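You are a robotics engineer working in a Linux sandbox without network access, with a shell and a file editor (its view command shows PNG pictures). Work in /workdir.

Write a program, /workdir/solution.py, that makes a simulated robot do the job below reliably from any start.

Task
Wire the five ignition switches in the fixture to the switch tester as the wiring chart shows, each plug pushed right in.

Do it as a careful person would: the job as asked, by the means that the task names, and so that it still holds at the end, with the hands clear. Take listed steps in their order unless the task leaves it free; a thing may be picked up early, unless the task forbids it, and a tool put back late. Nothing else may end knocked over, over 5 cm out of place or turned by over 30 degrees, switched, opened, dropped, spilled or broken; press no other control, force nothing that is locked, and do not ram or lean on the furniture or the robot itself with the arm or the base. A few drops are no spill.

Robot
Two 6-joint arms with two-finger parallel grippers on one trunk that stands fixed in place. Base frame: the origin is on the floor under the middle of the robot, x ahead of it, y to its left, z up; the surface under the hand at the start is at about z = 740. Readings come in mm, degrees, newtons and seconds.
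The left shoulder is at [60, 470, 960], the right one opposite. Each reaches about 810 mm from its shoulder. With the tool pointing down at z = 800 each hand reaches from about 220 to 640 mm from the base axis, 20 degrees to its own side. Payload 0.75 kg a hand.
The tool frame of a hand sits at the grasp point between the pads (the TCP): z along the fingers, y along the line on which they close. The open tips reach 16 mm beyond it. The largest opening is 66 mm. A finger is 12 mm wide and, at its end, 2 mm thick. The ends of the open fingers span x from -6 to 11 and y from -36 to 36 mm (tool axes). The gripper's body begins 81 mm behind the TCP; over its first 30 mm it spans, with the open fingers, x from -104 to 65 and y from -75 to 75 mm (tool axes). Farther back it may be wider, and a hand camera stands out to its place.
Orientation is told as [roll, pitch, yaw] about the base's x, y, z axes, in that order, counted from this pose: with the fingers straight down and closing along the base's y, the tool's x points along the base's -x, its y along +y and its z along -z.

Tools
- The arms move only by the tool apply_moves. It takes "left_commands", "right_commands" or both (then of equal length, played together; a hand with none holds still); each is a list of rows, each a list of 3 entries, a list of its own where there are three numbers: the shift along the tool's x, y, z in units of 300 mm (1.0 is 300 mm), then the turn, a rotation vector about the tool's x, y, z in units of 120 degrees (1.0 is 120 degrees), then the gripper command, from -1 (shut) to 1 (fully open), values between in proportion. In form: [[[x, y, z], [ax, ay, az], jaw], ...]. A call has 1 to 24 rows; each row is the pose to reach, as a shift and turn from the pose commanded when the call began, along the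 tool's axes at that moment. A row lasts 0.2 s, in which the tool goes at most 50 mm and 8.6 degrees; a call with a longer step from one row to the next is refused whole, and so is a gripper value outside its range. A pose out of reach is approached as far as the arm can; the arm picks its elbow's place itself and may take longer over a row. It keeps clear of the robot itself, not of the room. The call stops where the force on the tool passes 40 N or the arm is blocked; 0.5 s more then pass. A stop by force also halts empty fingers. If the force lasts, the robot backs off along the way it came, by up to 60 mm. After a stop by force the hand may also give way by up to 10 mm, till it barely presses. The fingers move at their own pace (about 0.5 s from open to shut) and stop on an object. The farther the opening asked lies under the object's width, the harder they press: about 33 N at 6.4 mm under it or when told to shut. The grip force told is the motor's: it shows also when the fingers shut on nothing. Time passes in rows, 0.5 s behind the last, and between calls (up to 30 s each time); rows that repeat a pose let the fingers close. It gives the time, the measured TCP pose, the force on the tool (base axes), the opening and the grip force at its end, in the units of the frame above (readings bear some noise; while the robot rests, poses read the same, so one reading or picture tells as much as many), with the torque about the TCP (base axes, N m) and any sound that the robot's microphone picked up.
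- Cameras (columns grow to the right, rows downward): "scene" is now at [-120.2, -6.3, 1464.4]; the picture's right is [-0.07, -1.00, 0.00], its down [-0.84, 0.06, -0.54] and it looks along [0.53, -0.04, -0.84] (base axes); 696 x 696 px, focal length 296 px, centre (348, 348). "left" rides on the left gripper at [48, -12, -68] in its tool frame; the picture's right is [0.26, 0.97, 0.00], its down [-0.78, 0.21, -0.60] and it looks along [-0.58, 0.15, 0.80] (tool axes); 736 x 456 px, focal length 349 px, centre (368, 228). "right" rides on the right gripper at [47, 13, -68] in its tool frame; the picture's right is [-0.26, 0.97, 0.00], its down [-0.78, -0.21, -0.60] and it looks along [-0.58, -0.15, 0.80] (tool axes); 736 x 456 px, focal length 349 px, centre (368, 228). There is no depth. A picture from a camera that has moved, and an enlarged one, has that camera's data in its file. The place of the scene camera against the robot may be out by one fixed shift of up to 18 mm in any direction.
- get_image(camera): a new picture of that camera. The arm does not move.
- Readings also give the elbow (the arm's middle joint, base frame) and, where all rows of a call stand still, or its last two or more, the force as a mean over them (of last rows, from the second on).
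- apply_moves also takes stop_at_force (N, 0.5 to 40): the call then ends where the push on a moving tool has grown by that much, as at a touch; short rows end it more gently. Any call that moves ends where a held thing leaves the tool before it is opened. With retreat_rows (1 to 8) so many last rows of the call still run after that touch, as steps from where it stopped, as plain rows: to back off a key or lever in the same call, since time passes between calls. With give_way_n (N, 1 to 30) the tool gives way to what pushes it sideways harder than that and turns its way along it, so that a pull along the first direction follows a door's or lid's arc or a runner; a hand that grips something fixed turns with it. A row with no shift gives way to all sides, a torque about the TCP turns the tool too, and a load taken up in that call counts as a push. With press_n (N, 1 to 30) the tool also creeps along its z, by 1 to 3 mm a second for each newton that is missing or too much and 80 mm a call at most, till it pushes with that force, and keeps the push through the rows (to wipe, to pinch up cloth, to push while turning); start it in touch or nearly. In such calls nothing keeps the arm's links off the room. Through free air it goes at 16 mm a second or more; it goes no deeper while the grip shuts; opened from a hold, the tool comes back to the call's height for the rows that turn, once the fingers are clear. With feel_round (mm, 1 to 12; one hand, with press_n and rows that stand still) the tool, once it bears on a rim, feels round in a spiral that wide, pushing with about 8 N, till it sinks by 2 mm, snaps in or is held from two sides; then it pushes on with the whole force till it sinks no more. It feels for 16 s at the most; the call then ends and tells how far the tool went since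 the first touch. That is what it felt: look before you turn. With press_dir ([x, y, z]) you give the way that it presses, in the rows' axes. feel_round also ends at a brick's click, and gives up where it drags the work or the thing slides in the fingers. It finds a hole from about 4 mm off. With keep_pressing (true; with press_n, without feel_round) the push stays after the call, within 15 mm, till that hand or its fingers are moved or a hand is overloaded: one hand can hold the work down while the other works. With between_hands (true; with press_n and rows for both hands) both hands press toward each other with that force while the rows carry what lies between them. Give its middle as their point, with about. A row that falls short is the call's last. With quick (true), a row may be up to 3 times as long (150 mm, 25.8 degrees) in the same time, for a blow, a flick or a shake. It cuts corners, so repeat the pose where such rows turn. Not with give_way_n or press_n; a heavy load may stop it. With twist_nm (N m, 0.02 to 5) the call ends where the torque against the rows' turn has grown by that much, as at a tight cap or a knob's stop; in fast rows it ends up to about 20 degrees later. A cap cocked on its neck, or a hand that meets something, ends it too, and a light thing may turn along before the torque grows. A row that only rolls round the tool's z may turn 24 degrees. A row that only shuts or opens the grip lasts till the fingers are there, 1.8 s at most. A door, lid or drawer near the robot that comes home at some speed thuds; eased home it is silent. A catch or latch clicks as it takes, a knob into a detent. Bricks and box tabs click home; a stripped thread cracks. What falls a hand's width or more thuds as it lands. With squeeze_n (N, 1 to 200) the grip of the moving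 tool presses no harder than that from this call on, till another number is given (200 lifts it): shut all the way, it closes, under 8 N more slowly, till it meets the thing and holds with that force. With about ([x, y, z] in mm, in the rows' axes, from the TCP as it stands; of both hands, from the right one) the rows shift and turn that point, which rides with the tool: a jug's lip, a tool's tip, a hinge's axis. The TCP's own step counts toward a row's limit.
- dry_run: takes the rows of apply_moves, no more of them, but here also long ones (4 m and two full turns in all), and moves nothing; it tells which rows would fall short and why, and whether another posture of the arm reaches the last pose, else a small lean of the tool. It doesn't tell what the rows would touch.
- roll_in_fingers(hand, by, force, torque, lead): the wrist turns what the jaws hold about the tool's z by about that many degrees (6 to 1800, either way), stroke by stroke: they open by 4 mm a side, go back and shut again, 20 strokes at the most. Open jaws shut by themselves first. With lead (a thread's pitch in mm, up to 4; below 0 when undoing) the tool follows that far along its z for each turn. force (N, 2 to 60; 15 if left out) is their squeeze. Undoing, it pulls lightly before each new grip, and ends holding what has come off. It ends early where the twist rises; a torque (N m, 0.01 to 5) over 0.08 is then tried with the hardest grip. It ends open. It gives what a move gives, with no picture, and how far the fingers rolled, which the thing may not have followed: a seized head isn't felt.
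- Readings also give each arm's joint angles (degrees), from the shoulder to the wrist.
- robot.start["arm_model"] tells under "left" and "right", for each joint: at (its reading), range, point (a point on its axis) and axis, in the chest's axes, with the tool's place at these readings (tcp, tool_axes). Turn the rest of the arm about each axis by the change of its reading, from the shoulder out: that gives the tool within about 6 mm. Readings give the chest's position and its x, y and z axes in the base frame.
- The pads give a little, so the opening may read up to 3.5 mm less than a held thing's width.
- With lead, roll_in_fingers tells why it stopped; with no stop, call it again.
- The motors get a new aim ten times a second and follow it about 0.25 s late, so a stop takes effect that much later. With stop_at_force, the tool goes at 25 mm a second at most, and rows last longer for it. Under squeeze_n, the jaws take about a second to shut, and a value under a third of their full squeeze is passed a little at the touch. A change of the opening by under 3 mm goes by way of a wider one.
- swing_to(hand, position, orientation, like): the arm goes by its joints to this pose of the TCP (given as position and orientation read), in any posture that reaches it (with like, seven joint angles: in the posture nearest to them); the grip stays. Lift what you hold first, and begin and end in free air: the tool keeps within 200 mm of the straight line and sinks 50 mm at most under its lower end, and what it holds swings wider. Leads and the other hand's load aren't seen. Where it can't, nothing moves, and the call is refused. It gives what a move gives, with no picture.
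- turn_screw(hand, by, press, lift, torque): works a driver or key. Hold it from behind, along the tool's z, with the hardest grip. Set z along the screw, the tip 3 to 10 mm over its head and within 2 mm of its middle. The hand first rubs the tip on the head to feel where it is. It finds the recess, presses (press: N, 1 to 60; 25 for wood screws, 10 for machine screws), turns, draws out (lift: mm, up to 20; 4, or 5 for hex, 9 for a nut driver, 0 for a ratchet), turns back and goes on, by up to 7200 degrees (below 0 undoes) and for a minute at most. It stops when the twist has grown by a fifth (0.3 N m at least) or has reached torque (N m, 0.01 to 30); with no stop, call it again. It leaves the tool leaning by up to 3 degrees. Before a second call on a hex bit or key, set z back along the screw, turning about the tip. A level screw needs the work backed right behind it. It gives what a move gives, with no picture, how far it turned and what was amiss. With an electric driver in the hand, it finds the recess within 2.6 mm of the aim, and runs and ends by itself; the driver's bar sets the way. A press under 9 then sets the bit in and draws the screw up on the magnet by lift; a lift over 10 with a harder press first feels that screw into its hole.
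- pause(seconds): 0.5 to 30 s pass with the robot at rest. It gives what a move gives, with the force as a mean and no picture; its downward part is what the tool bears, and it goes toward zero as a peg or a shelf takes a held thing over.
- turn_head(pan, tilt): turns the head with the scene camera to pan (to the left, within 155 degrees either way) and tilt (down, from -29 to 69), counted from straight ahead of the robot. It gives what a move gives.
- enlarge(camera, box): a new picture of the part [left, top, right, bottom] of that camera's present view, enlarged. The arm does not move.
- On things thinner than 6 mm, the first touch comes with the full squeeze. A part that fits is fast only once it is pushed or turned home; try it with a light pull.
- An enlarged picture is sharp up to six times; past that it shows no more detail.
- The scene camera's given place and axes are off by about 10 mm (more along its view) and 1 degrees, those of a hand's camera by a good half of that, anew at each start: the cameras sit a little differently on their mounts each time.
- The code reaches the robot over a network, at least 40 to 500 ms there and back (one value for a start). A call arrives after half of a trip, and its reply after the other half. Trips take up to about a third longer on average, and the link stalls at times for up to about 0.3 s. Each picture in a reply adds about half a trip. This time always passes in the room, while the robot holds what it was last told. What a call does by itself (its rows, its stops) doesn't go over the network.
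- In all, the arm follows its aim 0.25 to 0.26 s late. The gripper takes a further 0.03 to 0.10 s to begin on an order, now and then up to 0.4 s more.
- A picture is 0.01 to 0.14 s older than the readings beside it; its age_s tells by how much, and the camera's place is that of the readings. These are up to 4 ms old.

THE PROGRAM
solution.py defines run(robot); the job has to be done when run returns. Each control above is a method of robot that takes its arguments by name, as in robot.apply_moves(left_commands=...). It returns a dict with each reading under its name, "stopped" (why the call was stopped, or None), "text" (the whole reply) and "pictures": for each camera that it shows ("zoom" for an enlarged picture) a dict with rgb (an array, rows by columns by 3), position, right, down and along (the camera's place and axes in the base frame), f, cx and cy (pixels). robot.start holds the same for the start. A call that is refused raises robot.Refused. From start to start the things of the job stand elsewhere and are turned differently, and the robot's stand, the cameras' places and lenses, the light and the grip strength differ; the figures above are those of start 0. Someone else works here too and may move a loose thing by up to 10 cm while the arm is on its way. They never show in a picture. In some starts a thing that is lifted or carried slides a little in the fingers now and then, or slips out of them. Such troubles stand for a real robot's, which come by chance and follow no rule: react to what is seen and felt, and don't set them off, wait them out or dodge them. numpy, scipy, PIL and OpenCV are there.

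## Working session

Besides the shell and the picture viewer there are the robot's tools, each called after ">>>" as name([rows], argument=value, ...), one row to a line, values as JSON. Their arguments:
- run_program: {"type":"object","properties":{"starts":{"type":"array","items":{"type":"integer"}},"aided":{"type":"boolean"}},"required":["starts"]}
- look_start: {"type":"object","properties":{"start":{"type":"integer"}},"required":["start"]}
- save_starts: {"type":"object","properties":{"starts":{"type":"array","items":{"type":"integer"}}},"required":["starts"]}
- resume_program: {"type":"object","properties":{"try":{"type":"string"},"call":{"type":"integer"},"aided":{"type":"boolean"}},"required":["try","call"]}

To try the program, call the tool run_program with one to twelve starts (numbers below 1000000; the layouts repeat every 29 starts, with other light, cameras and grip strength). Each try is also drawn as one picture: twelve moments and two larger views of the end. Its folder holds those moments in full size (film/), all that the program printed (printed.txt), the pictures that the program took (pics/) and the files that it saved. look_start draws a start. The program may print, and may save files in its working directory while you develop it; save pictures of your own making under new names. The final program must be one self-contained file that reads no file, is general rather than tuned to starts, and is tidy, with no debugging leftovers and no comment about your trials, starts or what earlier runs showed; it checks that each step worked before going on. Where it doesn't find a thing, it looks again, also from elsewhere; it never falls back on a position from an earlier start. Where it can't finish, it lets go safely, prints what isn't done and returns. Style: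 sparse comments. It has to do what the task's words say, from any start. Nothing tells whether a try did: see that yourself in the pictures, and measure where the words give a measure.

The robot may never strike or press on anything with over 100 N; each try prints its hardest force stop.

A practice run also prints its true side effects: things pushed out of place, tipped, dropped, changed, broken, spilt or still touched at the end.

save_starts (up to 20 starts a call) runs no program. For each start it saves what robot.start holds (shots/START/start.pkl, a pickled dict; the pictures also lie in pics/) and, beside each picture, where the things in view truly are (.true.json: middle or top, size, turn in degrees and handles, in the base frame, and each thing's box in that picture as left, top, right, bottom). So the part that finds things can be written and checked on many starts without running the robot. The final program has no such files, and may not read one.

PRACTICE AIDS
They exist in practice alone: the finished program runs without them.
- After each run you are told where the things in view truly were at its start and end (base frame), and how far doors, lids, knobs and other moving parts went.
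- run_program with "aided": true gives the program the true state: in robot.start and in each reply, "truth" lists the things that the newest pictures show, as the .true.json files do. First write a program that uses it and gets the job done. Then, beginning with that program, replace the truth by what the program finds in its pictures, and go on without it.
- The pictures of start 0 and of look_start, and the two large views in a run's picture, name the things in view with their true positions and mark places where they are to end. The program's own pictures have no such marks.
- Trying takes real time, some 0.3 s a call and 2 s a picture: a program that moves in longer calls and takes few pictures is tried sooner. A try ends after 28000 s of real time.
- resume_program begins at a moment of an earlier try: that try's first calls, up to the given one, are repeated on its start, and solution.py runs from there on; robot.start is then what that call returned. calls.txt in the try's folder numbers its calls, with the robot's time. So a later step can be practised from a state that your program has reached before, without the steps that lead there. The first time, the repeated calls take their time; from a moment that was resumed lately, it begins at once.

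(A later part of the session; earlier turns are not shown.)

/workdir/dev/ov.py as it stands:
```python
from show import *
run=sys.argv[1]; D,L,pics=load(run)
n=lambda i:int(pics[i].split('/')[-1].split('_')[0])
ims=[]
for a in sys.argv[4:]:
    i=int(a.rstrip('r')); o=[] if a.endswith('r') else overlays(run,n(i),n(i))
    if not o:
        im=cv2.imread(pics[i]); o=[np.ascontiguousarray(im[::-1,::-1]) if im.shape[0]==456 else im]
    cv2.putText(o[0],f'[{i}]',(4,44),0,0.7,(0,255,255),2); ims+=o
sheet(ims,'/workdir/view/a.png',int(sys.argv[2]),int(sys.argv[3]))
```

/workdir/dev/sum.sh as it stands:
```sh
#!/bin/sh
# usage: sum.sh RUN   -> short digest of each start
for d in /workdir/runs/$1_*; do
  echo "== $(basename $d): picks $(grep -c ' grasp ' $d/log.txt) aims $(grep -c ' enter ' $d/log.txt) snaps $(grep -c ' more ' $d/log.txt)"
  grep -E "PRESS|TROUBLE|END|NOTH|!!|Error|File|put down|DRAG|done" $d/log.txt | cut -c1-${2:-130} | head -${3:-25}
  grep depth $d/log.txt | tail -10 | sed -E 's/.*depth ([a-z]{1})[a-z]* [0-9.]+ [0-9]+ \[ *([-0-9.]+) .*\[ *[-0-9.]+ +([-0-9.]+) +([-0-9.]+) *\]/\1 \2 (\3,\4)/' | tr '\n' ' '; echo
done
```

>>> run_program(starts=[2,3,5,28])

```text
start 2: the program ran to its end; ended at 646 s after 395 calls; force stops 0; side effects: none; picture: runs/016_start2/film.png
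truly, at the start (base frame, mm): red lead middle [338.0, -113.0, 743.0]; red plug middle [308.0, 157.0, 746.0], turned -98.0 degrees; red plug middle [367.0, -383.0, 746.0], turned -25.0 degrees; yellow lead middle [465.0, -134.0, 744.0]; yellow plug middle [403.0, 128.0, 747.0], turned -68.0 degrees; yellow plug middle [510.0, -401.0, 746.0], turned -171.0 degrees; green lead middle [263.0, -148.0, 743.0]; green plug middle [275.0, 124.0, 746.0], turned -147.0 degrees; green plug middle [252.0, -419.0, 746.0], turned -72.0 degrees; blue lead middle [427.0, 53.0, 744.0]; blue plug middle [464.0, 320.0, 746.0], turned -40.0 degrees; blue plug middle [410.0, -211.0, 746.0], turned -161.0 degrees; white lead middle [420.0, -46.0, 743.0]; white plug middle [447.0, 221.0, 746.0], turned -25.0 degrees; white plug middle [380.0, -312.0, 746.0], turned -98.0 degrees; switch fixture middle [538.0, 140.0, 797.0], turned -90.0 degrees
truly, at the end (base frame, mm): red lead middle [377.0, 46.0, 761.0]; red plug middle [481.0, 240.0, 780.0], turned 85.0 degrees; red plug middle [480.0, -129.0, 780.0], turned 130.0 degrees; yellow lead middle [380.0, 18.0, 762.0]; yellow plug middle [480.0, 190.0, 780.0], turned 143.0 degrees; yellow plug middle [480.0, -79.0, 780.0], turned 143.0 degrees; green lead middle [371.0, -44.0, 761.0]; green plug middle [480.0, 140.0, 779.0], turned -24.0 degrees; green plug middle [478.0, -229.0, 779.0], turned 146.0 degrees; blue lead middle [384.0, -76.0, 759.0]; blue plug middle [480.0, 90.0, 780.0], turned -22.0 degrees; blue plug middle [478.0, -278.0, 780.0], turned -83.0 degrees; white lead middle [370.0, -25.0, 758.0]; white plug middle [480.0, 41.0, 780.0], turned 81.0 degrees; white plug middle [479.0, -179.0, 780.0], turned -91.0 degrees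; dial hub middle [333.0, -550.0, 745.0], turned -90.0 degrees

start 3: the program ran to its end; ended at 672 s after 412 calls; force stops 0; side effects: none; picture: runs/016_start3/film.png
truly, at the start (base frame, mm): red lead middle [375.0, -166.0, 743.0]; red plug middle [335.0, 103.0, 746.0], turned -90.0 degrees; red plug middle [422.0, -434.0, 746.0], turned -48.0 degrees; yellow lead middle [457.0, -110.0, 743.0]; yellow plug middle [443.0, 162.0, 746.0], turned -25.0 degrees; yellow plug middle [471.0, -381.0, 746.0], turned 180.0 degrees; green lead middle [298.0, -98.0, 743.0]; green plug middle [316.0, 173.0, 746.0], turned -167.0 degrees; green plug middle [280.0, -369.0, 746.0], turned -109.0 degrees; blue lead middle [402.0, 72.0, 743.0]; blue plug middle [395.0, 343.0, 746.0], turned 84.0 degrees; blue plug middle [440.0, -194.0, 746.0], turned 164.0 degrees; white lead middle [365.0, -17.0, 744.0]; white plug middle [325.0, 250.0, 746.0], turned -116.0 degrees; white plug middle [402.0, -282.0, 747.0], turned -80.0 degrees; switch fixture middle [526.0, 145.0, 797.0], turned -91.0 degrees
truly, at the end (base frame, mm): red lead middle [375.0, 43.0, 762.0]; red plug middle [470.0, 246.0, 780.0], turned -90.0 degrees; red plug middle [480.0, -130.0, 780.0], turned 107.0 degrees; yellow lead middle [366.0, 34.0, 761.0]; yellow plug middle [469.0, 196.0, 780.0], turned -91.0 degrees; yellow plug middle [480.0, -81.0, 780.0], turned 141.0 degrees; green lead middle [369.0, -42.0, 762.0]; green plug middle [468.0, 146.0, 780.0], turned 29.0 degrees; green plug middle [480.0, -230.0, 780.0], turned 139.0 degrees; blue lead middle [379.0, -79.0, 757.0]; blue plug middle [466.0, 96.0, 780.0], turned -18.0 degrees; blue plug middle [481.0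, -280.0, 780.0], turned -91.0 degrees; white lead middle [359.0, -24.0, 757.0]; white plug middle [466.0, 46.0, 780.0], turned -18.0 degrees; white plug middle [480.0, -180.0, 780.0], turned 108.0 degrees; dial hub middle [333.0, -550.0, 745.0], turned -90.0 degrees

start 5: the program ran to its end; ended at 569 s after 369 calls; force stops 0; side effects: none; picture: runs/016_start5/film.png
truly, at the start (base frame, mm): red lead middle [430.0, -43.0, 744.0]; red plug middle [344.0, 204.0, 746.0], turned -44.0 degrees; red plug middle [420.0, -305.0, 746.0], turned 12.0 degrees; yellow lead middle [486.0, 59.0, 743.0]; yellow plug middle [474.0, 331.0, 746.0], turned -27.0 degrees; yellow plug middle [498.0, -212.0, 746.0], turned -180.0 degrees; green lead middle [322.0, -96.0, 743.0]; green plug middle [333.0, 164.0, 747.0], turned -110.0 degrees; green plug middle [338.0, -363.0, 746.0], turned -70.0 degrees; blue lead middle [399.0, 74.0, 743.0]; blue plug middle [406.0, 333.0, 746.0], turned -113.0 degrees; blue plug middle [402.0, -186.0, 746.0], turned -107.0 degrees; white lead middle [312.0, 68.0, 744.0]; white plug middle [304.0, 336.0, 746.0], turned -143.0 degrees; white plug middle [305.0, -200.0, 746.0], turned -69.0 degrees; switch tester middle [588.0, -130.0, 797.0], turned -90.0 degrees
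truly, at the end (base frame, mm): red lead middle [424.0, 80.0, 758.0]; red plug middle [507.0, 291.0, 779.0], turned -98.0 degrees; red plug middle [531.0, -80.0, 780.0], turned 107.0 degrees; yellow lead middle [413.0, 62.0, 755.0]; yellow plug middle [512.0, 241.0, 779.0], turned 18.0 degrees; yellow plug middle [531.0, -30.0, 780.0], turned -91.0 degrees; green lead middle [418.0, 10.0, 762.0]; green plug middle [517.0, 192.0, 779.0], turned 24.0 degrees; green plug middle [531.0, -180.0, 780.0], turned 144.0 degrees; blue lead middle [429.0, -32.0, 756.0]; blue plug middle [522.0, 142.0, 780.0], turned 89.0 degrees; blue plug middle [531.0, -230.0, 780.0], turned 146.0 degrees; white lead middle [412.0, 23.0, 762.0]; white plug middle [527.0, 92.0, 779.0], turned 29.0 degrees; white plug middle [531.0, -130.0, 780.0], turned -90.0 degrees; dial hub middle [383.0, -500.0, 745.0], turned -90.0 degrees

start 28: the program ran to its end; ended at 818 s after 463 calls; force stops 0; side effects: none; picture: runs/016_start28/film.png
truly, at the start (base frame, mm): red lead middle [300.0, -130.0, 743.0]; red plug middle [375.0, 89.0, 747.0], turned -151.0 degrees; red plug middle [343.0, -391.0, 746.0], turned -37.0 degrees; yellow lead middle [430.0, -21.0, 743.0]; yellow plug middle [439.0, 250.0, 750.0], turned 177.0 degrees; yellow plug middle [423.0, -293.0, 746.0], turned 26.0 degrees; green lead middle [348.0, 23.0, 743.0]; green plug middle [332.0, 292.0, 746.0], turned -91.0 degrees; green plug middle [360.0, -245.0, 746.0], turned 13.0 degrees; blue lead middle [422.0, 80.0, 743.0]; blue plug middle [442.0, 351.0, 746.0], turned -63.0 degrees; blue plug middle [401.0, -191.0, 746.0], turned -119.0 degrees; white lead middle [234.0, -95.0, 743.0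]; white plug middle [223.0, 176.0, 746.0], turned -142.0 degrees; white plug middle [245.0, -367.0, 746.0], turned -47.0 degrees; switch fixture middle [527.0, 131.0, 797.0], turned -86.0 degrees
truly, at the end (base frame, mm): red lead middle [370.0, 28.0, 757.0]; red plug middle [462.0, 226.0, 780.0], turned 25.0 degrees; red plug middle [481.0, -130.0, 780.0], turned 101.0 degrees; yellow lead middle [359.0, 5.0, 757.0]; yellow plug middle [465.0, 176.0, 779.0], turned -2.0 degrees; yellow plug middle [481.0, -80.0, 780.0], turned 170.0 degrees; green lead middle [366.0, -49.0, 756.0]; green plug middle [469.0, 127.0, 780.0], turned 53.0 degrees; green plug middle [481.0, -230.0, 780.0], turned 91.0 degrees; blue lead middle [384.0, -78.0, 757.0]; blue plug middle [472.0, 77.0, 780.0], turned 53.0 degrees; blue plug middle [481.0, -280.0, 780.0], turned -90.0 degrees; white lead middle [344.0, -81.0, 757.0]; white plug middle [476.0, 27.0, 780.0], turned -74.0 degrees; white plug middle [481.0, -180.0, 780.0], turned -124.0 degrees; dial hub middle [333.0, -550.0, 745.0], turned -90.0 degrees
```

```bash
cd /workdir; rm -rf dev/parts_016; cp -r dev/parts dev/parts_016; sed -i 's/PRESS|TROUBLE/missing|because|PRESS|TROUBLE/' dev/sum.sh; sh dev/sum.sh 016
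```

```text
== 016_start2: picks 11 aims 12 snaps 10
[76]   because the yellow plug has to be picked up anew
[76]   put down [370.  140.  747.9] 90
[76] TROUBLE the yellow plug has to be picked up anew
[128] END []
r 0. (-2.,-0.) y 0.4 (-2.6,-0.8) g -0.5 (-0.9,-0.) b 0.1 (-2.3,-0.3) w 0.3 (-3.,-1.5) r 0.1 (-1.7,-0.7) y -0.3 (-3.3,0.2) g -0.7 (-0.4,-0.4) b -0.4 (-0.,-1.2) w 0. (-3.2,0.1) 
== 016_start28: picks 10 aims 11 snaps 10
[87] PRESS [('green', 0)]
[116]   missing {'red': 0, 'yellow': 0, 'green': 0, 'blue': 0, 'white': 1}
[119]   missing {'red': 0, 'yellow': 0, 'green': 0, 'blue': 0, 'white': 1}
[133] END []
r -0.3 (-2.3,0.7) y -0.2 (-3.4,-0.2) g -0.5 (1.6,0.4) b 0. (-1.4,0.) w 0.3 (-3.6,-0.2) r -0. (-0.3,0.2) y -0.1 (-1.9,1.1) g -0.5 (1.2,-0.7) b -0.2 (0.9,-0.6) w 0.1 (-1.5,0.6) 
== 016_start3: picks 11 aims 11 snaps 12
[72]   because the white plug has to be picked up anew
[72]   put down [ 340.  -280.   747.9] 70
[72] TROUBLE the white plug has to be picked up anew
[84] PRESS [('white', 1)]
[99] PRESS [('red', 1)]
[134] END []
r -0.2 (-1.5,0.6) y 0. (-2.7,-0.3) g -0.5 (-0.2,-0.1) b -0.1 (-1.8,-0.) w -0.1 (-1.2,-0.7) r -0.2 (-0.2,-0.3) y -0.4 (-0.3,0.8) g -0.4 (0.1,-0.6) b -0.2 (-0.4,-1.) w -0.4 (0.2,-0.1) 
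== 016_start5: picks 10 aims 12 snaps 10
[38]   missing {'red': 0, 'yellow': 0, 'green': 1, 'blue': 0, 'white': 0}
[125] END []
r -0.1 (-2.4,0.) y -0.1 (-3.3,0.3) g -0.4 (-0.5,0.5) b 0.4 (-2.1,-0.6) w 0.2 (-3.6,-0.4) r -0.4 (1.6,0.2) y -0. (-0.7,0.3) g -0.5 (0.4,-0.8) b -0.1 (-0.6,-0.8) w 0.1 (-2.2,0.4) 
```

>>> run_program(starts=[8,9,10,13,14,16,17,21,22,27])

```text
start 8: the program ran to its end; ended at 1694 s after 639 calls; force stops 0; side effects: none; picture: runs/017_start8/film.png
truly, at the start (base frame, mm): red lead middle [361.0, -107.0, 744.0]; red plug middle [339.0, 163.0, 746.0], turned 67.0 degrees; red plug middle [402.0, -376.0, 746.0], turned -93.0 degrees; yellow lead middle [392.0, -139.0, 744.0]; yellow plug middle [382.0, 127.0, 747.0], turned -81.0 degrees; yellow plug middle [363.0, -406.0, 746.0], turned 1.0 degrees; green lead middle [288.0, 6.0, 743.0]; green plug middle [328.0, 275.0, 746.0], turned -153.0 degrees; green plug middle [248.0, -263.0, 746.0], turned -78.0 degrees; blue lead middle [414.0, 57.0, 744.0]; blue plug middle [428.0, 327.0, 746.0], turned -72.0 degrees; blue plug middle [441.0, -209.0, 747.0], turned -67.0 degrees; white lead middle [224.0, -82.0, 743.0]; white plug middle [226.0, 190.0, 746.0], turned -144.0 degrees; white plug middle [221.0, -354.0, 746.0], turned -50.0 degrees; switch fixture middle [498.0, 120.0, 797.0], turned -92.0 degrees
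truly, at the end (base frame, mm): red lead middle [368.0, 38.0, 755.0]; red plug middle [444.0, 222.0, 779.0], turned 5.0 degrees; red plug middle [481.0, -130.0, 780.0], turned -178.0 degrees; yellow lead middle [387.0, -20.0, 760.0]; yellow plug middle [442.0, 171.0, 780.0], turned 92.0 degrees; yellow plug middle [480.0, -80.0, 780.0], turned 96.0 degrees; green lead middle [353.0, -54.0, 754.0]; green plug middle [440.0, 122.0, 780.0], turned 27.0 degrees; green plug middle [481.0, -230.0, 780.0], turned -167.0 degrees; blue lead middle [373.0, -78.0, 760.0]; blue plug middle [438.0, 72.0, 780.0], turned 75.0 degrees; blue plug middle [481.0, -280.0, 780.0], turned -91.0 degrees; white lead middle [254.0, -106.0, 749.0]; white plug middle [436.0, 22.0, 780.0], turned 14.0 degrees; white plug middle [221.0, -351.0, 746.0], turned -171.0 degrees; dial hub middle [333.0, -550.0, 745.0], turned -90.0 degrees

start 9: the program ran to its end; ended at 610 s after 356 calls; force stops 0; side effects: none; picture: runs/017_start9/film.png
truly, at the start (base frame, mm): red lead middle [400.0, 47.0, 743.0]; red plug middle [398.0, 319.0, 746.0], turned -106.0 degrees; red plug middle [401.0, -224.0, 746.0], turned -42.0 degrees; yellow lead middle [372.0, -80.0, 743.0]; yellow plug middle [361.0, 192.0, 746.0], turned -69.0 degrees; yellow plug middle [383.0, -351.0, 746.0], turned -162.0 degrees; green lead middle [314.0, -26.0, 743.0]; green plug middle [318.0, 245.0, 746.0], turned -146.0 degrees; green plug middle [309.0, -298.0, 746.0], turned -71.0 degrees; blue lead middle [433.0, 113.0, 743.0]; blue plug middle [433.0, 385.0, 746.0], turned -61.0 degrees; blue plug middle [434.0, -159.0, 746.0], turned -103.0 degrees; white lead middle [345.0, 58.0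, 743.0]; white plug middle [343.0, 330.0, 746.0], turned -143.0 degrees; white plug middle [347.0, -213.0, 746.0], turned -49.0 degrees; switch tester middle [588.0, -130.0, 797.0], turned -90.0 degrees
truly, at the end (base frame, mm): red lead middle [414.0, 102.0, 757.0]; red plug middle [502.0, 295.0, 780.0], turned 87.0 degrees; red plug middle [531.0, -80.0, 780.0], turned 141.0 degrees; yellow lead middle [391.0, 95.0, 756.0]; yellow plug middle [503.0, 246.0, 780.0], turned 85.0 degrees; yellow plug middle [531.0, -30.0, 780.0], turned -94.0 degrees; green lead middle [412.0, 6.0, 763.0]; green plug middle [503.0, 196.0, 780.0], turned 20.0 degrees; green plug middle [531.0, -180.0, 780.0], turned 163.0 degrees; blue lead middle [416.0, -40.0, 757.0]; blue plug middle [504.0, 146.0, 780.0], turned -30.0 degrees; blue plug middle [531.0, -230.0, 780.0], turned -90.0 degrees; white lead middle [388.0, -14.0, 756.0]; white plug middle [505.0, 96.0, 780.0], turned 3.0 degrees; white plug middle [531.0, -130.0, 780.0], turned 131.0 degrees; dial hub middle [383.0, -500.0, 745.0], turned -90.0 degrees

start 10: the program ran to its end; ended at 730 s after 413 calls; force stops 0; side effects: none; picture: runs/017_start10/film.png
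truly, at the start (base frame, mm): red lead middle [361.0, -58.0, 743.0]; red plug middle [394.0, 212.0, 746.0], turned -114.0 degrees; red plug middle [327.0, -328.0, 746.0], turned -38.0 degrees; yellow lead middle [468.0, 41.0, 743.0]; yellow plug middle [470.0, 313.0, 746.0], turned 89.0 degrees; yellow plug middle [457.0, -230.0, 746.0], turned 120.0 degrees; green lead middle [298.0, 27.0, 743.0]; green plug middle [301.0, 299.0, 747.0], turned -92.0 degrees; green plug middle [295.0, -244.0, 746.0], turned -93.0 degrees; blue lead middle [456.0, 192.0, 744.0]; blue plug middle [521.0, 446.0, 746.0], turned 1.0 degrees; blue plug middle [423.0, -62.0, 746.0], turned -153.0 degrees; white lead middle [323.0, 113.0, 743.0]; white plug middle [281.0, 381.0, 746.0], turned 100.0 degrees; white plug middle [364.0, -156.0, 746.0], turned -84.0 degrees; switch tester middle [588.0, -80.0, 797.0], turned -90.0 degrees
truly, at the end (base frame, mm): red lead middle [416.0, 138.0, 754.0]; red plug middle [516.0, 320.0, 780.0], turned 85.0 degrees; red plug middle [531.0, -30.0, 780.0], turned -92.0 degrees; yellow lead middle [448.0, 77.0, 763.0]; yellow plug middle [517.0, 269.0, 780.0], turned 73.0 degrees; yellow plug middle [531.0, 20.0, 780.0], turned -91.0 degrees; green lead middle [413.0, 46.0, 758.0]; green plug middle [518.0, 220.0, 780.0], turned -40.0 degrees; green plug middle [530.0, -130.0, 780.0], turned 117.0 degrees; blue lead middle [461.0, 40.0, 765.0]; blue plug middle [519.0, 170.0, 780.0], turned 86.0 degrees; blue plug middle [530.0, -179.0, 780.0], turned 87.0 degrees; white lead middle [414.0, 53.0, 759.0]; white plug middle [520.0, 120.0, 780.0], turned -148.0 degrees; white plug middle [530.0, -79.0, 780.0], turned -100.0 degrees; dial hub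 middle [383.0, -450.0, 745.0], turned -90.0 degrees

start 13: the program ran to its end; ended at 693 s after 386 calls; force stops 0; side effects: none; picture: runs/017_start13/film.png
truly, at the start (base frame, mm): red lead middle [399.0, 8.0, 744.0]; red plug middle [341.0, 273.0, 746.0], turned 98.0 degrees; red plug middle [457.0, -257.0, 746.0], turned -27.0 degrees; yellow lead middle [376.0, -128.0, 744.0]; yellow plug middle [433.0, 136.0, 746.0], turned -151.0 degrees; yellow plug middle [298.0, -388.0, 746.0], turned -25.0 degrees; green lead middle [345.0, -83.0, 743.0]; green plug middle [346.0, 187.0, 749.0], turned 7.0 degrees; green plug middle [340.0, -352.0, 746.0], turned -174.0 degrees; blue lead middle [376.0, 10.0, 744.0]; blue plug middle [400.0, 277.0, 746.0], turned -24.0 degrees; blue plug middle [372.0, -256.0, 747.0], turned -87.0 degrees; white lead middle [256.0, 3.0, 743.0]; white plug middle [226.0, 273.0, 746.0], turned -137.0 degrees; white plug middle [287.0, -267.0, 746.0], turned -43.0 degrees; switch fixture middle [527.0, 116.0, 797.0], turned -95.0 degrees
truly, at the end (base frame, mm): red lead middle [374.0, 42.0, 755.0]; red plug middle [478.0, 220.0, 779.0], turned 68.0 degrees; red plug middle [480.0, -130.0, 780.0], turned 109.0 degrees; yellow lead middle [359.0, 27.0, 762.0]; yellow plug middle [474.0, 170.0, 779.0], turned -160.0 degrees; yellow plug middle [480.0, -80.0, 780.0], turned -137.0 degrees; green lead middle [364.0, -53.0, 758.0]; green plug middle [470.0, 121.0, 780.0], turned -11.0 degrees; green plug middle [480.0, -230.0, 780.0], turned 91.0 degrees; blue lead middle [364.0, -104.0, 755.0]; blue plug middle [465.0, 71.0, 779.0], turned -4.0 degrees; blue plug middle [480.0, -280.0, 779.0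], turned 98.0 degrees; white lead middle [338.0, -73.0, 756.0]; white plug middle [461.0, 21.0, 779.0], turned -1.0 degrees; white plug middle [480.0, -180.0, 779.0], turned 152.0 degrees; dial hub middle [333.0, -550.0, 745.0], turned -90.0 degrees

start 14: the program ran to its end; ended at 894 s after 428 calls; force stops 0; side effects: none; picture: runs/017_start14/film.png
truly, at the start (base frame, mm): red lead middle [373.0, -88.0, 744.0]; red plug middle [352.0, 182.0, 746.0], turned -148.0 degrees; red plug middle [393.0, -359.0, 746.0], turned -40.0 degrees; yellow lead middle [353.0, -48.0, 744.0]; yellow plug middle [423.0, 211.0, 746.0], turned -46.0 degrees; yellow plug middle [322.0, -308.0, 746.0], turned -158.0 degrees; green lead middle [251.0, -172.0, 743.0]; green plug middle [230.0, 99.0, 746.0], turned -141.0 degrees; green plug middle [271.0, -443.0, 746.0], turned -65.0 degrees; blue lead middle [366.0, 36.0, 744.0]; blue plug middle [399.0, 302.0, 746.0], turned -106.0 degrees; blue plug middle [366.0, -228.0, 746.0], turned -144.0 degrees; white lead middle [293.0, 61.0, 743.0]; white plug middle [308.0, 332.0, 746.0], turned -147.0 degrees; white plug middle [278.0, -210.0, 746.0], turned -52.0 degrees; switch fixture middle [527.0, 148.0, 797.0], turned -90.0 degrees
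truly, at the end (base frame, mm): red lead middle [377.0, 44.0, 760.0]; red plug middle [469.0, 247.0, 780.0], turned 86.0 degrees; red plug middle [481.0, -130.0, 780.0], turned 155.0 degrees; yellow lead middle [349.0, 54.0, 754.0]; yellow plug middle [469.0, 198.0, 780.0], turned -90.0 degrees; yellow plug middle [480.0, -80.0, 779.0], turned 171.0 degrees; green lead middle [371.0, -41.0, 763.0]; green plug middle [469.0, 148.0, 780.0], turned 29.0 degrees; green plug middle [480.0, -230.0, 780.0], turned 160.0 degrees; blue lead middle [378.0, -81.0, 758.0]; blue plug middle [469.0, 98.0, 780.0], turned 59.0 degrees; blue plug middle [480.0, -280.0, 780.0], turned 94.0 degrees; white lead middle [345.0, -58.0, 756.0]; white plug middle [469.0, 48.0, 780.0], turned 20.0 degrees; white plug middle [481.0, -180.0, 780.0], turned 114.0 degrees; dial hub middle [333.0, -550.0, 745.0], turned -90.0 degrees

start 16: the program ran to its end; ended at 666 s after 348 calls; force stops 0; side effects: none; picture: runs/017_start16/film.png
truly, at the start (base frame, mm): red lead middle [442.0, -74.0, 744.0]; red plug middle [413.0, 195.0, 746.0], turned -10.0 degrees; red plug middle [472.0, -344.0, 746.0], turned -56.0 degrees; yellow lead middle [405.0, -106.0, 744.0]; yellow plug middle [463.0, 159.0, 746.0], turned -71.0 degrees; yellow plug middle [360.0, -374.0, 746.0], turned 153.0 degrees; green lead middle [343.0, 106.0, 744.0]; green plug middle [381.0, 376.0, 746.0], turned -107.0 degrees; green plug middle [311.0, -163.0, 746.0], turned 170.0 degrees; blue lead middle [459.0, 89.0, 743.0]; blue plug middle [507.0, 355.0, 746.0], turned -67.0 degrees; blue plug middle [414.0, -178.0, 746.0], turned -121.0 degrees; white lead middle [352.0, -26.0,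 743.0]; white plug middle [315.0, 237.0, 746.0], turned -73.0 degrees; white plug middle [395.0, -291.0, 746.0], turned -89.0 degrees; switch fixture middle [571.0, 167.0, 797.0], turned -85.0 degrees
truly, at the end (base frame, mm): red lead middle [414.0, 65.0, 757.0]; red plug middle [504.0, 261.0, 780.0], turned -84.0 degrees; red plug middle [530.0, -80.0, 780.0], turned 119.0 degrees; yellow lead middle [402.0, 46.0, 759.0]; yellow plug middle [509.0, 211.0, 780.0], turned 57.0 degrees; yellow plug middle [530.0, -30.0, 780.0], turned -95.0 degrees; green lead middle [407.0, -10.0, 761.0]; green plug middle [514.0, 162.0, 779.0], turned 22.0 degrees; green plug middle [530.0, -180.0, 780.0], turned 176.0 degrees; blue lead middle [416.0, -45.0, 756.0]; blue plug middle [518.0, 112.0, 780.0], turned 24.0 degrees; blue plug middle [530.0, -230.0, 780.0], turned 148.0 degrees; white lead middle [396.0, -37.0, 759.0]; white plug middle [523.0, 62.0, 780.0], turned 48.0 degrees; white plug middle [530.0, -130.0, 780.0], turned 177.0 degrees; dial hub middle [383.0, -500.0, 745.0], turned -90.0 degrees

start 17: the program ran to its end; ended at 674 s after 376 calls; force stops 0; side effects: none; picture: runs/017_start17/film.png
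truly, at the start (base frame, mm): red lead middle [379.0, -150.0, 743.0]; red plug middle [328.0, 93.0, 746.0], turned -39.0 degrees; red plug middle [382.0, -391.0, 746.0], turned -59.0 degrees; yellow lead middle [430.0, -49.0, 743.0]; yellow plug middle [402.0, 221.0, 746.0], turned 120.0 degrees; yellow plug middle [443.0, -321.0, 746.0], turned 21.0 degrees; green lead middle [265.0, -107.0, 744.0]; green plug middle [227.0, 162.0, 746.0], turned -6.0 degrees; green plug middle [307.0, -374.0, 746.0], turned 140.0 degrees; blue lead middle [382.0, 18.0, 744.0]; blue plug middle [363.0, 282.0, 746.0], turned 18.0 degrees; blue plug middle [307.0, -234.0, 746.0], turned -119.0 degrees; white lead middle [287.0, -19.0, 743.0]; white plug middle [278.0, 253.0, 746.0], turned 89.0 degrees; white plug middle [273.0, -289.0, 746.0], turned 59.0 degrees; switch tester middle [538.0, -180.0, 797.0], turned -90.0 degrees
truly, at the end (base frame, mm): red lead middle [361.0, 38.0, 756.0]; red plug middle [454.0, 228.0, 780.0], turned -73.0 degrees; red plug middle [480.0, -130.0, 780.0], turned 141.0 degrees; yellow lead middle [365.0, 1.0, 762.0]; yellow plug middle [457.0, 178.0, 780.0], turned -85.0 degrees; yellow plug middle [480.0, -80.0, 780.0], turned 92.0 degrees; green lead middle [361.0, -54.0, 758.0]; green plug middle [461.0, 128.0, 780.0], turned 93.0 degrees; green plug middle [480.0, -230.0, 780.0], turned 174.0 degrees; blue lead middle [372.0, -89.0, 755.0]; blue plug middle [465.0, 79.0, 780.0], turned -45.0 degrees; blue plug middle [480.0, -280.0, 780.0], turned 99.0 degrees; white lead middle [342.0, -71.0, 755.0]; white plug middle [468.0, 29.0, 780.0], turned -19.0 degrees; white plug middle [480.0, -180.0, 779.0], turned 165.0 degrees; dial hub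 middle [333.0, -550.0, 745.0], turned -90.0 degrees

start 21: the program ran to its end; ended at 851 s after 430 calls; force stops 0; side effects: none; picture: runs/017_start21/film.png
truly, at the start (base frame, mm): red lead middle [455.0, -143.0, 744.0]; red plug middle [400.0, 119.0, 746.0], turned 55.0 degrees; red plug middle [507.0, -408.0, 746.0], turned -24.0 degrees; yellow lead middle [374.0, -75.0, 743.0]; yellow plug middle [358.0, 196.0, 746.0], turned -21.0 degrees; yellow plug middle [390.0, -347.0, 746.0], turned 179.0 degrees; green lead middle [292.0, -75.0, 744.0]; green plug middle [256.0, 194.0, 746.0], turned -110.0 degrees; green plug middle [329.0, -344.0, 746.0], turned -35.0 degrees; blue lead middle [447.0, 42.0, 743.0]; blue plug middle [443.0, 312.0, 746.0], turned -64.0 degrees; blue plug middle [448.0, -229.0, 746.0], turned -96.0 degrees; white lead middle [283.0, 3.0, 743.0]; white plug middle [277.0, 274.0, 746.0], turned -112.0 degrees; white plug middle [284.0, -267.0, 746.0], turned -100.0 degrees; switch fixture middle [514.0, 122.0, 797.0], turned -88.0 degrees
truly, at the end (base frame, mm): red lead middle [366.0, 24.0, 758.0]; red plug middle [453.0, 220.0, 780.0], turned 57.0 degrees; red plug middle [480.0, -130.0, 780.0], turned -157.0 degrees; yellow lead middle [352.0, 4.0, 757.0]; yellow plug middle [455.0, 170.0, 780.0], turned -22.0 degrees; yellow plug middle [480.0, -80.0, 780.0], turned 148.0 degrees; green lead middle [356.0, -58.0, 760.0]; green plug middle [457.0, 120.0, 780.0], turned 84.0 degrees; green plug middle [480.0, -230.0, 780.0], turned 84.0 degrees; blue lead middle [377.0, -80.0, 756.0]; blue plug middle [459.0, 70.0, 780.0], turned 78.0 degrees; blue plug middle [480.0, -280.0, 780.0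], turned -91.0 degrees; white lead middle [337.0, -78.0, 758.0]; white plug middle [460.0, 21.0, 779.0], turned 11.0 degrees; white plug middle [480.0, -180.0, 780.0], turned -130.0 degrees; dial hub middle [333.0, -550.0, 745.0], turned -90.0 degrees

start 22: the program ran to its end; ended at 715 s after 364 calls; force stops 0; side effects: none; picture: runs/017_start22/film.png
truly, at the start (base frame, mm): red lead middle [344.0, -68.0, 743.0]; red plug middle [360.0, 203.0, 746.0], turned -110.0 degrees; red plug middle [327.0, -339.0, 746.0], turned -46.0 degrees; yellow lead middle [393.0, -86.0, 743.0]; yellow plug middle [399.0, 185.0, 746.0], turned 95.0 degrees; yellow plug middle [384.0, -358.0, 746.0], turned 119.0 degrees; green lead middle [315.0, 57.0, 743.0]; green plug middle [317.0, 329.0, 746.0], turned -146.0 degrees; green plug middle [313.0, -214.0, 746.0], turned -70.0 degrees; blue lead middle [481.0, 9.0, 744.0]; blue plug middle [405.0, 265.0, 746.0], turned -47.0 degrees; blue plug middle [483.0, -258.0, 746.0], turned -62.0 degrees; white lead middle [442.0, 82.0, 743.0]; white plug middle [460.0, 352.0, 746.0], turned -143.0 degrees; white plug middle [409.0, -185.0, 746.0], turned -140.0 degrees; switch fixture middle [576.0, 188.0, 797.0], turned -85.0 degrees
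truly, at the end (base frame, mm): red lead middle [414.0, 94.0, 758.0]; red plug middle [510.0, 283.0, 780.0], turned 90.0 degrees; red plug middle [531.0, -80.0, 779.0], turned 154.0 degrees; yellow lead middle [395.0, 87.0, 755.0]; yellow plug middle [514.0, 234.0, 780.0], turned -14.0 degrees; yellow plug middle [531.0, -30.0, 780.0], turned -92.0 degrees; green lead middle [419.0, 10.0, 759.0]; green plug middle [518.0, 184.0, 779.0], turned -1.0 degrees; green plug middle [531.0, -180.0, 779.0], turned 172.0 degrees; blue lead middle [423.0, -55.0, 758.0]; blue plug middle [521.0, 134.0, 780.0], turned -70.0 degrees; blue plug middle [531.0, -230.0, 780.0], turned 99.0 degrees; white lead middle [434.0, 32.0, 759.0]; white plug middle [526.0, 84.0, 780.0], turned 24.0 degrees; white plug middle [531.0, -130.0, 780.0], turned -29.0 degrees; dial hub middle [383.0, -500.0, 745.0], turned -90.0 degrees

start 27: the program ran to its end; ended at 678 s after 381 calls; force stops 0; side effects: none; picture: runs/017_start27/film.png
truly, at the start (base frame, mm): red lead middle [429.0, -51.0, 744.0]; red plug middle [410.0, 216.0, 746.0], turned 58.0 degrees; red plug middle [424.0, -320.0, 746.0], turned -36.0 degrees; yellow lead middle [490.0, 32.0, 743.0]; yellow plug middle [463.0, 302.0, 746.0], turned -66.0 degrees; yellow plug middle [517.0, -238.0, 746.0], turned -159.0 degrees; green lead middle [357.0, -115.0, 743.0]; green plug middle [413.0, 150.0, 746.0], turned 176.0 degrees; green plug middle [302.0, -382.0, 746.0], turned 79.0 degrees; blue lead middle [419.0, 34.0, 743.0]; blue plug middle [427.0, 303.0, 746.0], turned -76.0 degrees; blue plug middle [405.0, -235.0, 746.0], turned -81.0 degrees; white lead middle [341.0, 45.0, 743.0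]; white plug middle [325.0, 317.0, 746.0], turned -98.0 degrees; white plug middle [359.0, -226.0, 747.0], turned -84.0 degrees; switch fixture middle [565.0, 177.0, 797.0], turned -93.0 degrees
truly, at the end (base frame, mm): red lead middle [420.0, 76.0, 759.0]; red plug middle [511.0, 278.0, 780.0], turned -89.0 degrees; red plug middle [530.0, -80.0, 779.0], turned 168.0 degrees; yellow lead middle [405.0, 66.0, 757.0]; yellow plug middle [510.0, 229.0, 780.0], turned -19.0 degrees; yellow plug middle [530.0, -30.0, 780.0], turned -93.0 degrees; green lead middle [416.0, 0.0, 756.0]; green plug middle [507.0, 179.0, 780.0], turned 20.0 degrees; green plug middle [530.0, -180.0, 780.0], turned 168.0 degrees; blue lead middle [427.0, -24.0, 756.0]; blue plug middle [505.0, 129.0, 780.0], turned -1.0 degrees; blue plug middle [530.0, -230.0, 779.0], turned -91.0 degrees; white lead middle [399.0, 17.0, 756.0]; white plug middle [503.0, 80.0, 779.0], turned 8.0 degrees; white plug middle [530.0, -130.0, 779.0], turned 157.0 degrees; dial hub middle [383.0, -500.0, 745.0], turned -90.0 degrees
```

```bash
cd /workdir; sh dev/sum.sh 017 130 22 | sed -E "s/\{'red': ([0-9]), 'yellow': ([0-9]), 'green': ([0-9]), 'blue': ([0-9]), 'white': ([0-9])\}/\1\2\3\4\5/" | grep -v "^r "
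```

```text
== 017_start10: picks 13 aims 10 snaps 10
[54]   because the blue plug lies badly in the fingers
[54]   put down [440.  -50.  747.9] 45
[54] TROUBLE the blue plug lies badly in the fingers
[81]   because the red plug lies badly in the fingers
[81]   put down [390.  190.  747.9] 70
[81] TROUBLE the red plug lies badly in the fingers
[100]   because the white plug lies badly in the fingers
[100]   put down [420.  100.  747.9] 70
[100] TROUBLE the white plug lies badly in the fingers
[142] END []
== 017_start13: picks 10 aims 10 snaps 12
[96] PRESS [('green', 1)]
[101] PRESS [('green', 1)]
[126] END []
== 017_start14: picks 13 aims 12 snaps 10
   !! call 349 t 669.5 None ["left hand out of reach, approached as far as the arm can: row 2 (row 2: the arm would meet the robot
[114]   because the left arm was stopped: out of reach
[114] TROUBLE the left arm was stopped: out of reach
   !! call 366 t 746.1 None ["left hand out of reach, approached as far as the arm can: row 2 (row 2: the arm would meet the robot
[120]   because the left arm was stopped: out of reach
[120] TROUBLE the left arm was stopped: out of reach
[127]   because the green plug lies badly in the fingers
[127]   put down [320.  100.  747.9] 70
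[127] TROUBLE the green plug lies badly in the fingers
[139] END []
== 017_start16: picks 10 aims 11 snaps 10
[119] END []
== 017_start17: picks 10 aims 11 snaps 10
[120] END []
== 017_start21: picks 12 aims 10 snaps 10
[53]   because the red plug was not seen in the fingers
[53]   put down [370.   90.  747.9] 70
[53] TROUBLE the red plug was not seen in the fingers
[55] PRESS [('yellow', 0)]
[67]   because the red plug lies badly in the fingers
[67]   put down [370.  210.  747.9] 45
[67] TROUBLE the red plug lies badly in the fingers
[143] END []
== 017_start22: picks 10 aims 11 snaps 10
[120] END []
== 017_start27: picks 11 aims 11 snaps 10
[21]   because the yellow plug lies badly in the fingers
[21]   put down [ 310.  -170.   747.9] 70
[21] TROUBLE the yellow plug lies badly in the fingers
[125] END []
== 017_start8: picks 12 aims 10 snaps 10
[18]   missing 00001
[21]   missing 00001
[35]   missing 00001
[38]   missing 00001
[52]   missing 00001
[55]   missing 00001
[71]   missing 00001
[74]   missing 00001
[88]   missing 00001
[91]   missing 00001
[105]   missing 00011
[108]   missing 00001
[112] TROUBLE neither hand can get at the blue plug
[116]   missing 00011
[119]   missing 00001
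[123] TROUBLE neither hand can get at the blue plug
[127]   missing 00011
[130]   missing 00001
[134] TROUBLE neither hand can get at the blue plug
[138]   missing 00011
[141]   missing 00011
[146]   because the blue plug is not where it was
b -0.3 (1.1,-1.) r -0.5 (-1.,0.9) y -0.2 (-0.5,3.5) g -0.4 (0.2,0.4) b -0.4 (0.1,-1.) w 0.1 (-1.7,-0.1) r -0.3 (1.2,0.1) y -0.4 (0.4,0.1) g -0.6 (0.9,-1.2) b -0.3 (1.1,-1.1) 
== 017_start9: picks 10 aims 10 snaps 10
[50]   missing 00001
[123] END []
```

```bash
cd /workdir; grep -vE "depth|face|aim|push|more|sight" runs/017_start8/log.txt | awk '/white 0/{f=1} f' | grep -v dry | cut -c1-150 | head -60; grep -c dry runs/017_start8/log.txt
```

```text
[191] white 0 [231.5 186.4 746.4] 88
[192]   lying 0.87 72 [ 0.8 -3.7  3. ] [-0.4  2.3  2. ]
[193]   lying 0.93 70 [ 0.   0.8 -1. ] [ 0.4 -0.1  0.1]
[193]   grasp 4.6 37 0 6 0 12 1 err [ 2.  -1.3 -0.9] [ 0.4 -0.2  2.5]
[193]   down 17.7 err [ 2.6 -0.8 -1.7] [-4.   6.7  8.8]
[194]   held 32 [-0.4  0.  -0.4] [-0.2 -1.7  0.7] gap 12.1
[196]   held 50 [-1.1 -0.2 -0. ] [-0.6 -1.   1.1] gap 12.2
[197]   enter [-8.6 -0.5  0.7] [-8.  11.2  3.8]
[201]   weak blue 0.81 [ 381.5 -121.5  746.4]
[201]   weak white 0.79 [457.2  16.9 746.4]
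[201] white 1 [457.2  16.9 746.4] 0
[201] TROUBLE neither hand can get at the white plug
[205]   weak blue 0.82 [ 381.5 -121.5  746.4]
[205]   weak white 0.79 [457.2  17.6 746.4]
[205] white 1 [457.2  17.6 746.4] -4
[205] TROUBLE neither hand can get at the white plug
[209]   weak blue 0.81 [ 381.5 -121.5  746.4]
[209]   weak white 0.79 [457.2  17.6 746.4]
[209] white 1 [457.2  17.6 746.4] 0
[209] TROUBLE neither hand can get at the white plug
[213]   weak blue 0.81 [ 381.5 -121.5  746.4]
[213]   weak white 0.79 [457.2  17.6 746.4]
[213] white 1 [457.2  17.6 746.4] -4
[213] TROUBLE neither hand can get at the white plug
[217]   weak blue 0.81 [ 381.5 -121.5  746.4]
[217]   weak white 0.79 [457.2  16.9 746.4]
[217] white 1 [457.2  16.9 746.4] 0
[217] TROUBLE neither hand can get at the white plug
[221]   weak blue 0.81 [ 381.5 -121.5  746.4]
[221]   weak white 0.79 [457.2  16.9 746.4]
[221] white 1 [457.2  16.9 746.4] 0
[221] TROUBLE neither hand can get at the white plug
[225]   weak blue 0.81 [ 381.5 -121.5  746.4]
[225]   weak white 0.79 [457.2  16.9 746.4]
[225] white 1 [457.2  16.9 746.4] 0
[225] TROUBLE neither hand can get at the white plug
[229]   weak blue 0.81 [ 381.5 -121.5  746.4]
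[229]   weak white 0.79 [457.2  16.9 746.4]
[229] white 1 [457.2  16.9 746.4] 0
[229] TROUBLE neither hand can get at the white plug
[233]   weak blue 0.82 [ 381.5 -121.5  746.4]
[233]   weak white 0.79 [457.2  16.9 746.4]
[233] blue 1 [ 381.5 -121.5  746.4] -96
[234]   lying 0.70 47 [-4.3  3.1  5. ] [-59.1  -2.1 -10.6]
[235]   lying 0.81 40 [ 0.2 -0.6 -0.6] [-0.9  1.   2.1]
[235]   grasp 1.3 16 0 6 0 6 1 err [-0.1  0.3  4.8] [-2.9 -4.3  3.6]
[235]   down 19.4 err [-0.4  2.4  1.1] [2.7 0.8 3.8]
[236]   held 34 [ 3.4  0.  -6.6] [ 0.5  1.6 -1.3] gap 12.2
[236]   because the blue plug lies badly in the fingers
[236]   put down [ 310.  -150.   747.9] 70
   !! call 513 t 1284.4 None ['heard: pop']
[236] TROUBLE the blue plug lies badly in the fingers
[240]   weak white 0.79 [457.2  16.9 746.4]
[240] red 1 [ 405.9 -185.6  746.4] -20
[241]   lying 1.00 58 [ 4.8 -0.7 -3.9] [0.5 2.6 1.3]
[242]   lying 1.00 56 [-2.8  1.4  3.1] [-0.1  2.7  0.4]
[242]   grasp 0.0 36 0 0 0 0 1 err [ 0.6 -0.6 -1. ] [-2.8 -3.1  2.6]
[242]   down 15.4 err [0.1 1.5 1.2] [-2.1 -1.7 10.1]
[243]   held 48 [-1.  -0.   1.3] [-0.1  3.2 -0.7] gap 11.6
[245]   held 46 [-1.3  0.1  1.7] [ 0.3  3.3 -0.5] gap 11.6
3
```

```bash
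cd /workdir; grep -vE "depth|face|aim|push|more|sight" runs/017_start8/log.txt | awk '/white 0/{exit} 1' | grep -E "weak|^\[[0-9]+\] [a-zA-Z]|because" | cut -c1-110 | sed -n '1,200p' | awk '!(/weak blue 0.8/ && c++>1)' | head -70; cd dev; python3 ov.py 017_start8 3 640 19 20 21 22 23 24 25 
```

```text
[25] red 1 [ 398.8 -382.9  746.4] -88
[42] red 0 [352.6 211.5 746.4] 76
[59] yellow 1 [ 359.  -414.4  746.4] -100
[78] yellow 0 [363.1 114.8 746.4] 128
[88]   weak blue 0.77 [ 386.8 -102.4  746.4]
[91]   weak blue 0.84 [ 386.  -102.4  746.4]
[95]   weak blue 0.84 [ 386.  -102.4  746.4]
[95] blue 0 [463.6 390.4 746.4] 40
[108]   weak blue 0.70 [460.2  72.  746.4]
[112] blue 1 [457.2  60.8 746.4] -8
[112] TROUBLE neither hand can get at the blue plug
[119]   weak blue 0.71 [460.2  72.  746.4]
[123] blue 1 [456.9  59.6 746.4] -8
[123] TROUBLE neither hand can get at the blue plug
[130]   weak blue 0.71 [460.2  72.  746.4]
[134] blue 1 [458.4  60.8 746.4] -4
[134] TROUBLE neither hand can get at the blue plug
[145]   weak blue 0.76 [333.9 102.8 746.4]
[145] blue 1 [333.9 102.8 746.4] 132
[146]   because the blue plug is not where it was
[146] TROUBLE the blue plug is not where it was
[157] green 0 [334.2 269.6 746.4] 76
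[167]   weak blue 0.71 [307.6 111.  746.4]
[170]   weak blue 0.71 [307.6 111.  746.4]
[174]   weak blue 0.79 [457.2  60.8 746.4]
[174] green 1 [ 249.5 -254.6  746.4] -88
```

View /workdir/view/a.png

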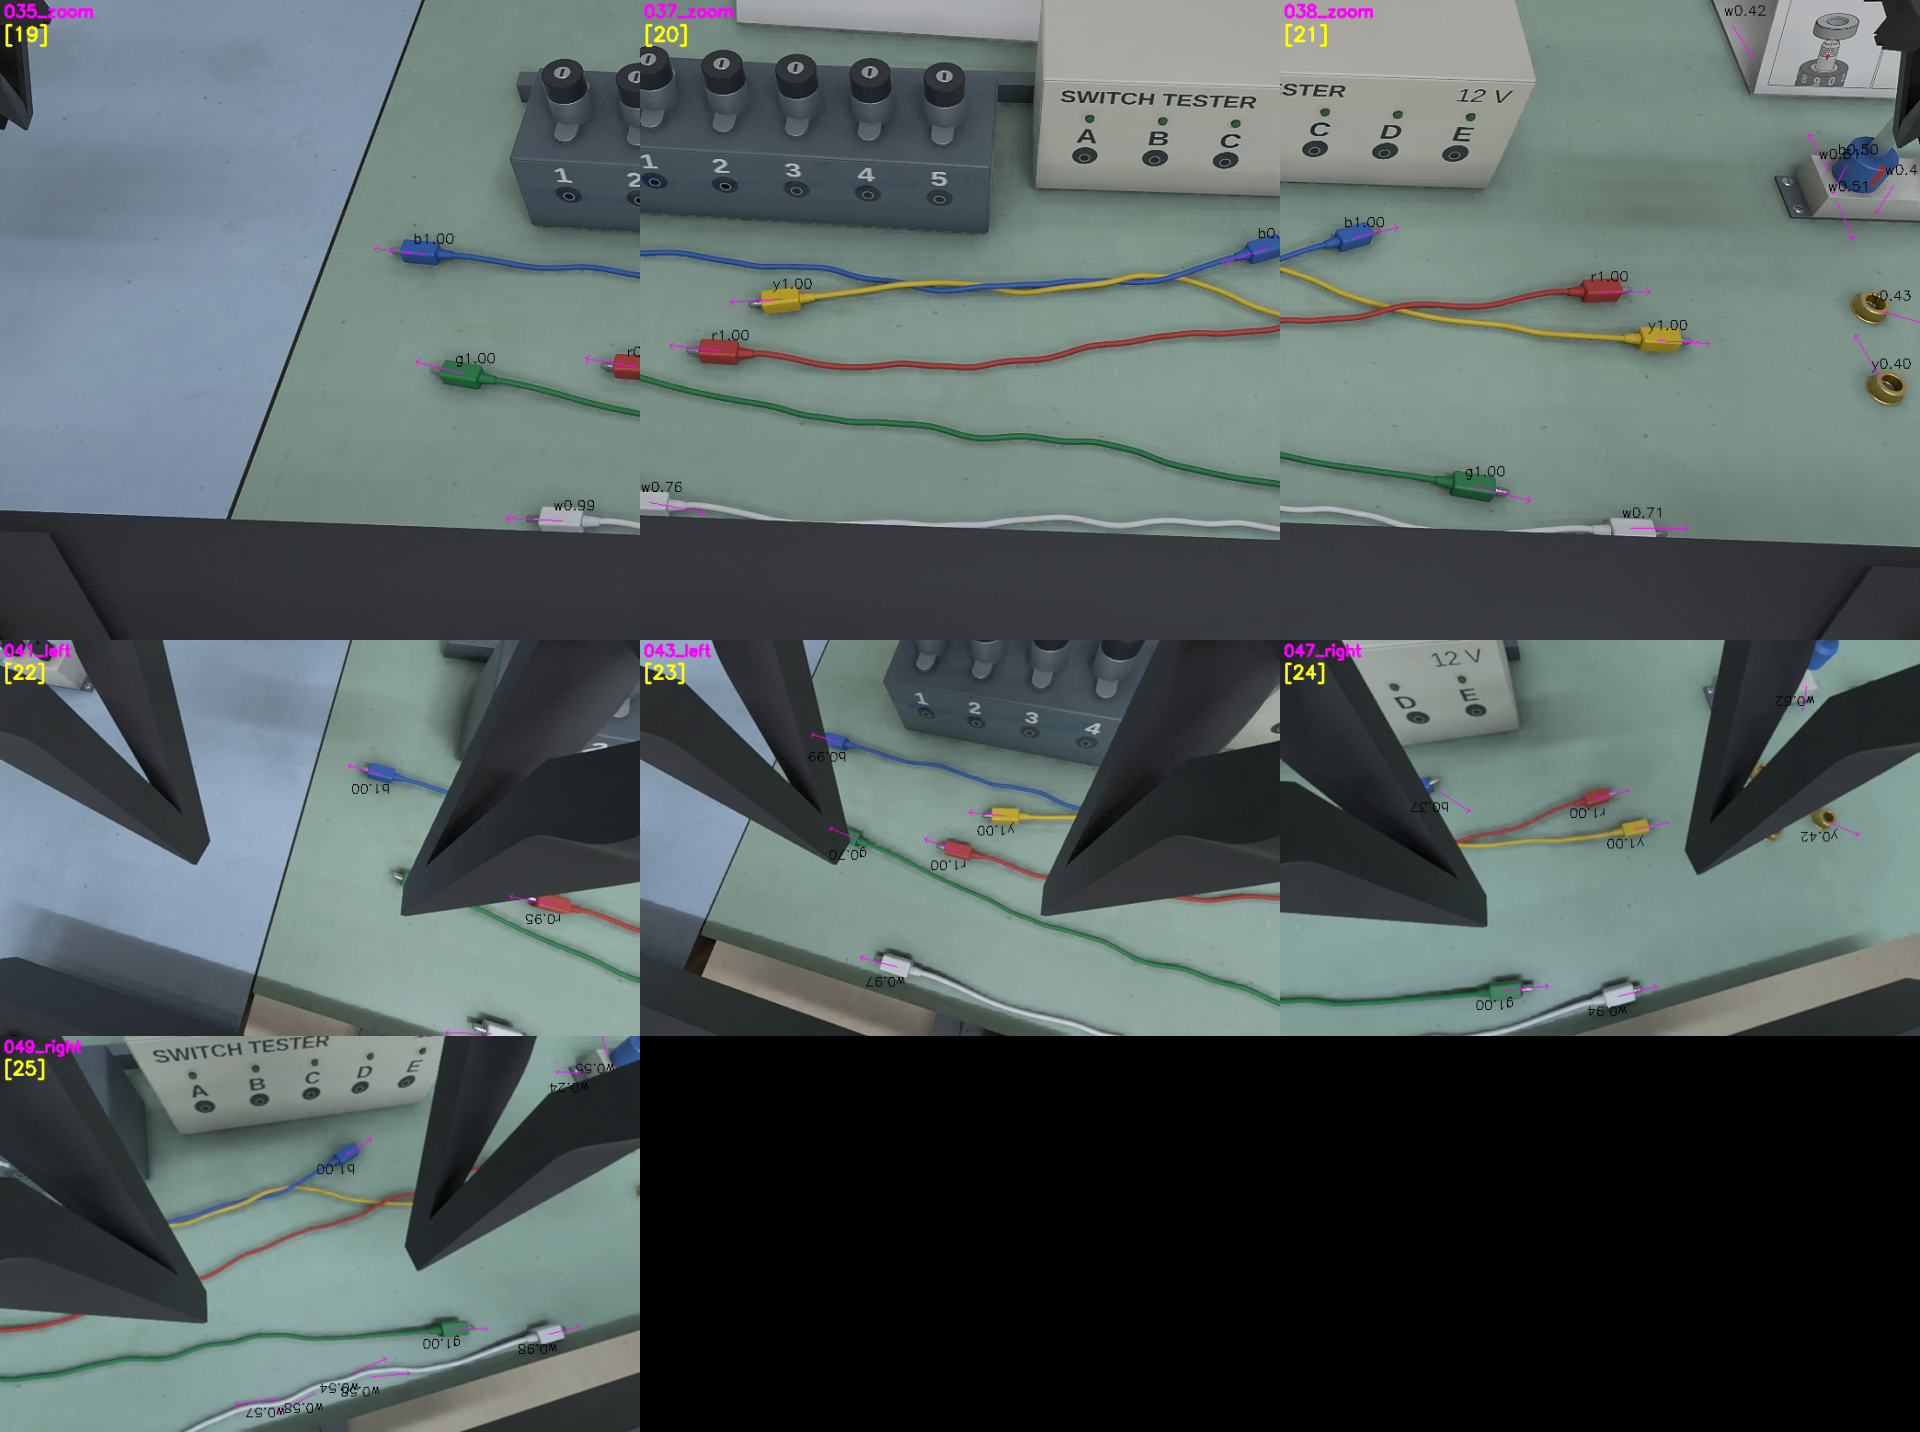

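```bash
cd /workdir/dev; python3 ov.py 017_start8 3 640 92r 107 108 110 111 112 201 199 235r; grep -E "^\[(19[89]|20[01])\]" ../runs/017_start8/log.txt | grep -v depth
```

```text
[198]   face 383 359 [0.5 0.2 0. ] -0.2
[199]   face 596 452 [0.4 0.3 0. ] -0.3
[201]   weak blue 0.81 [ 381.5 -121.5  746.4]
[201]   weak white 0.79 [457.2  16.9 746.4]
[201] white 1 [457.2  16.9 746.4] 0
[201] TROUBLE neither hand can get at the white plug
```

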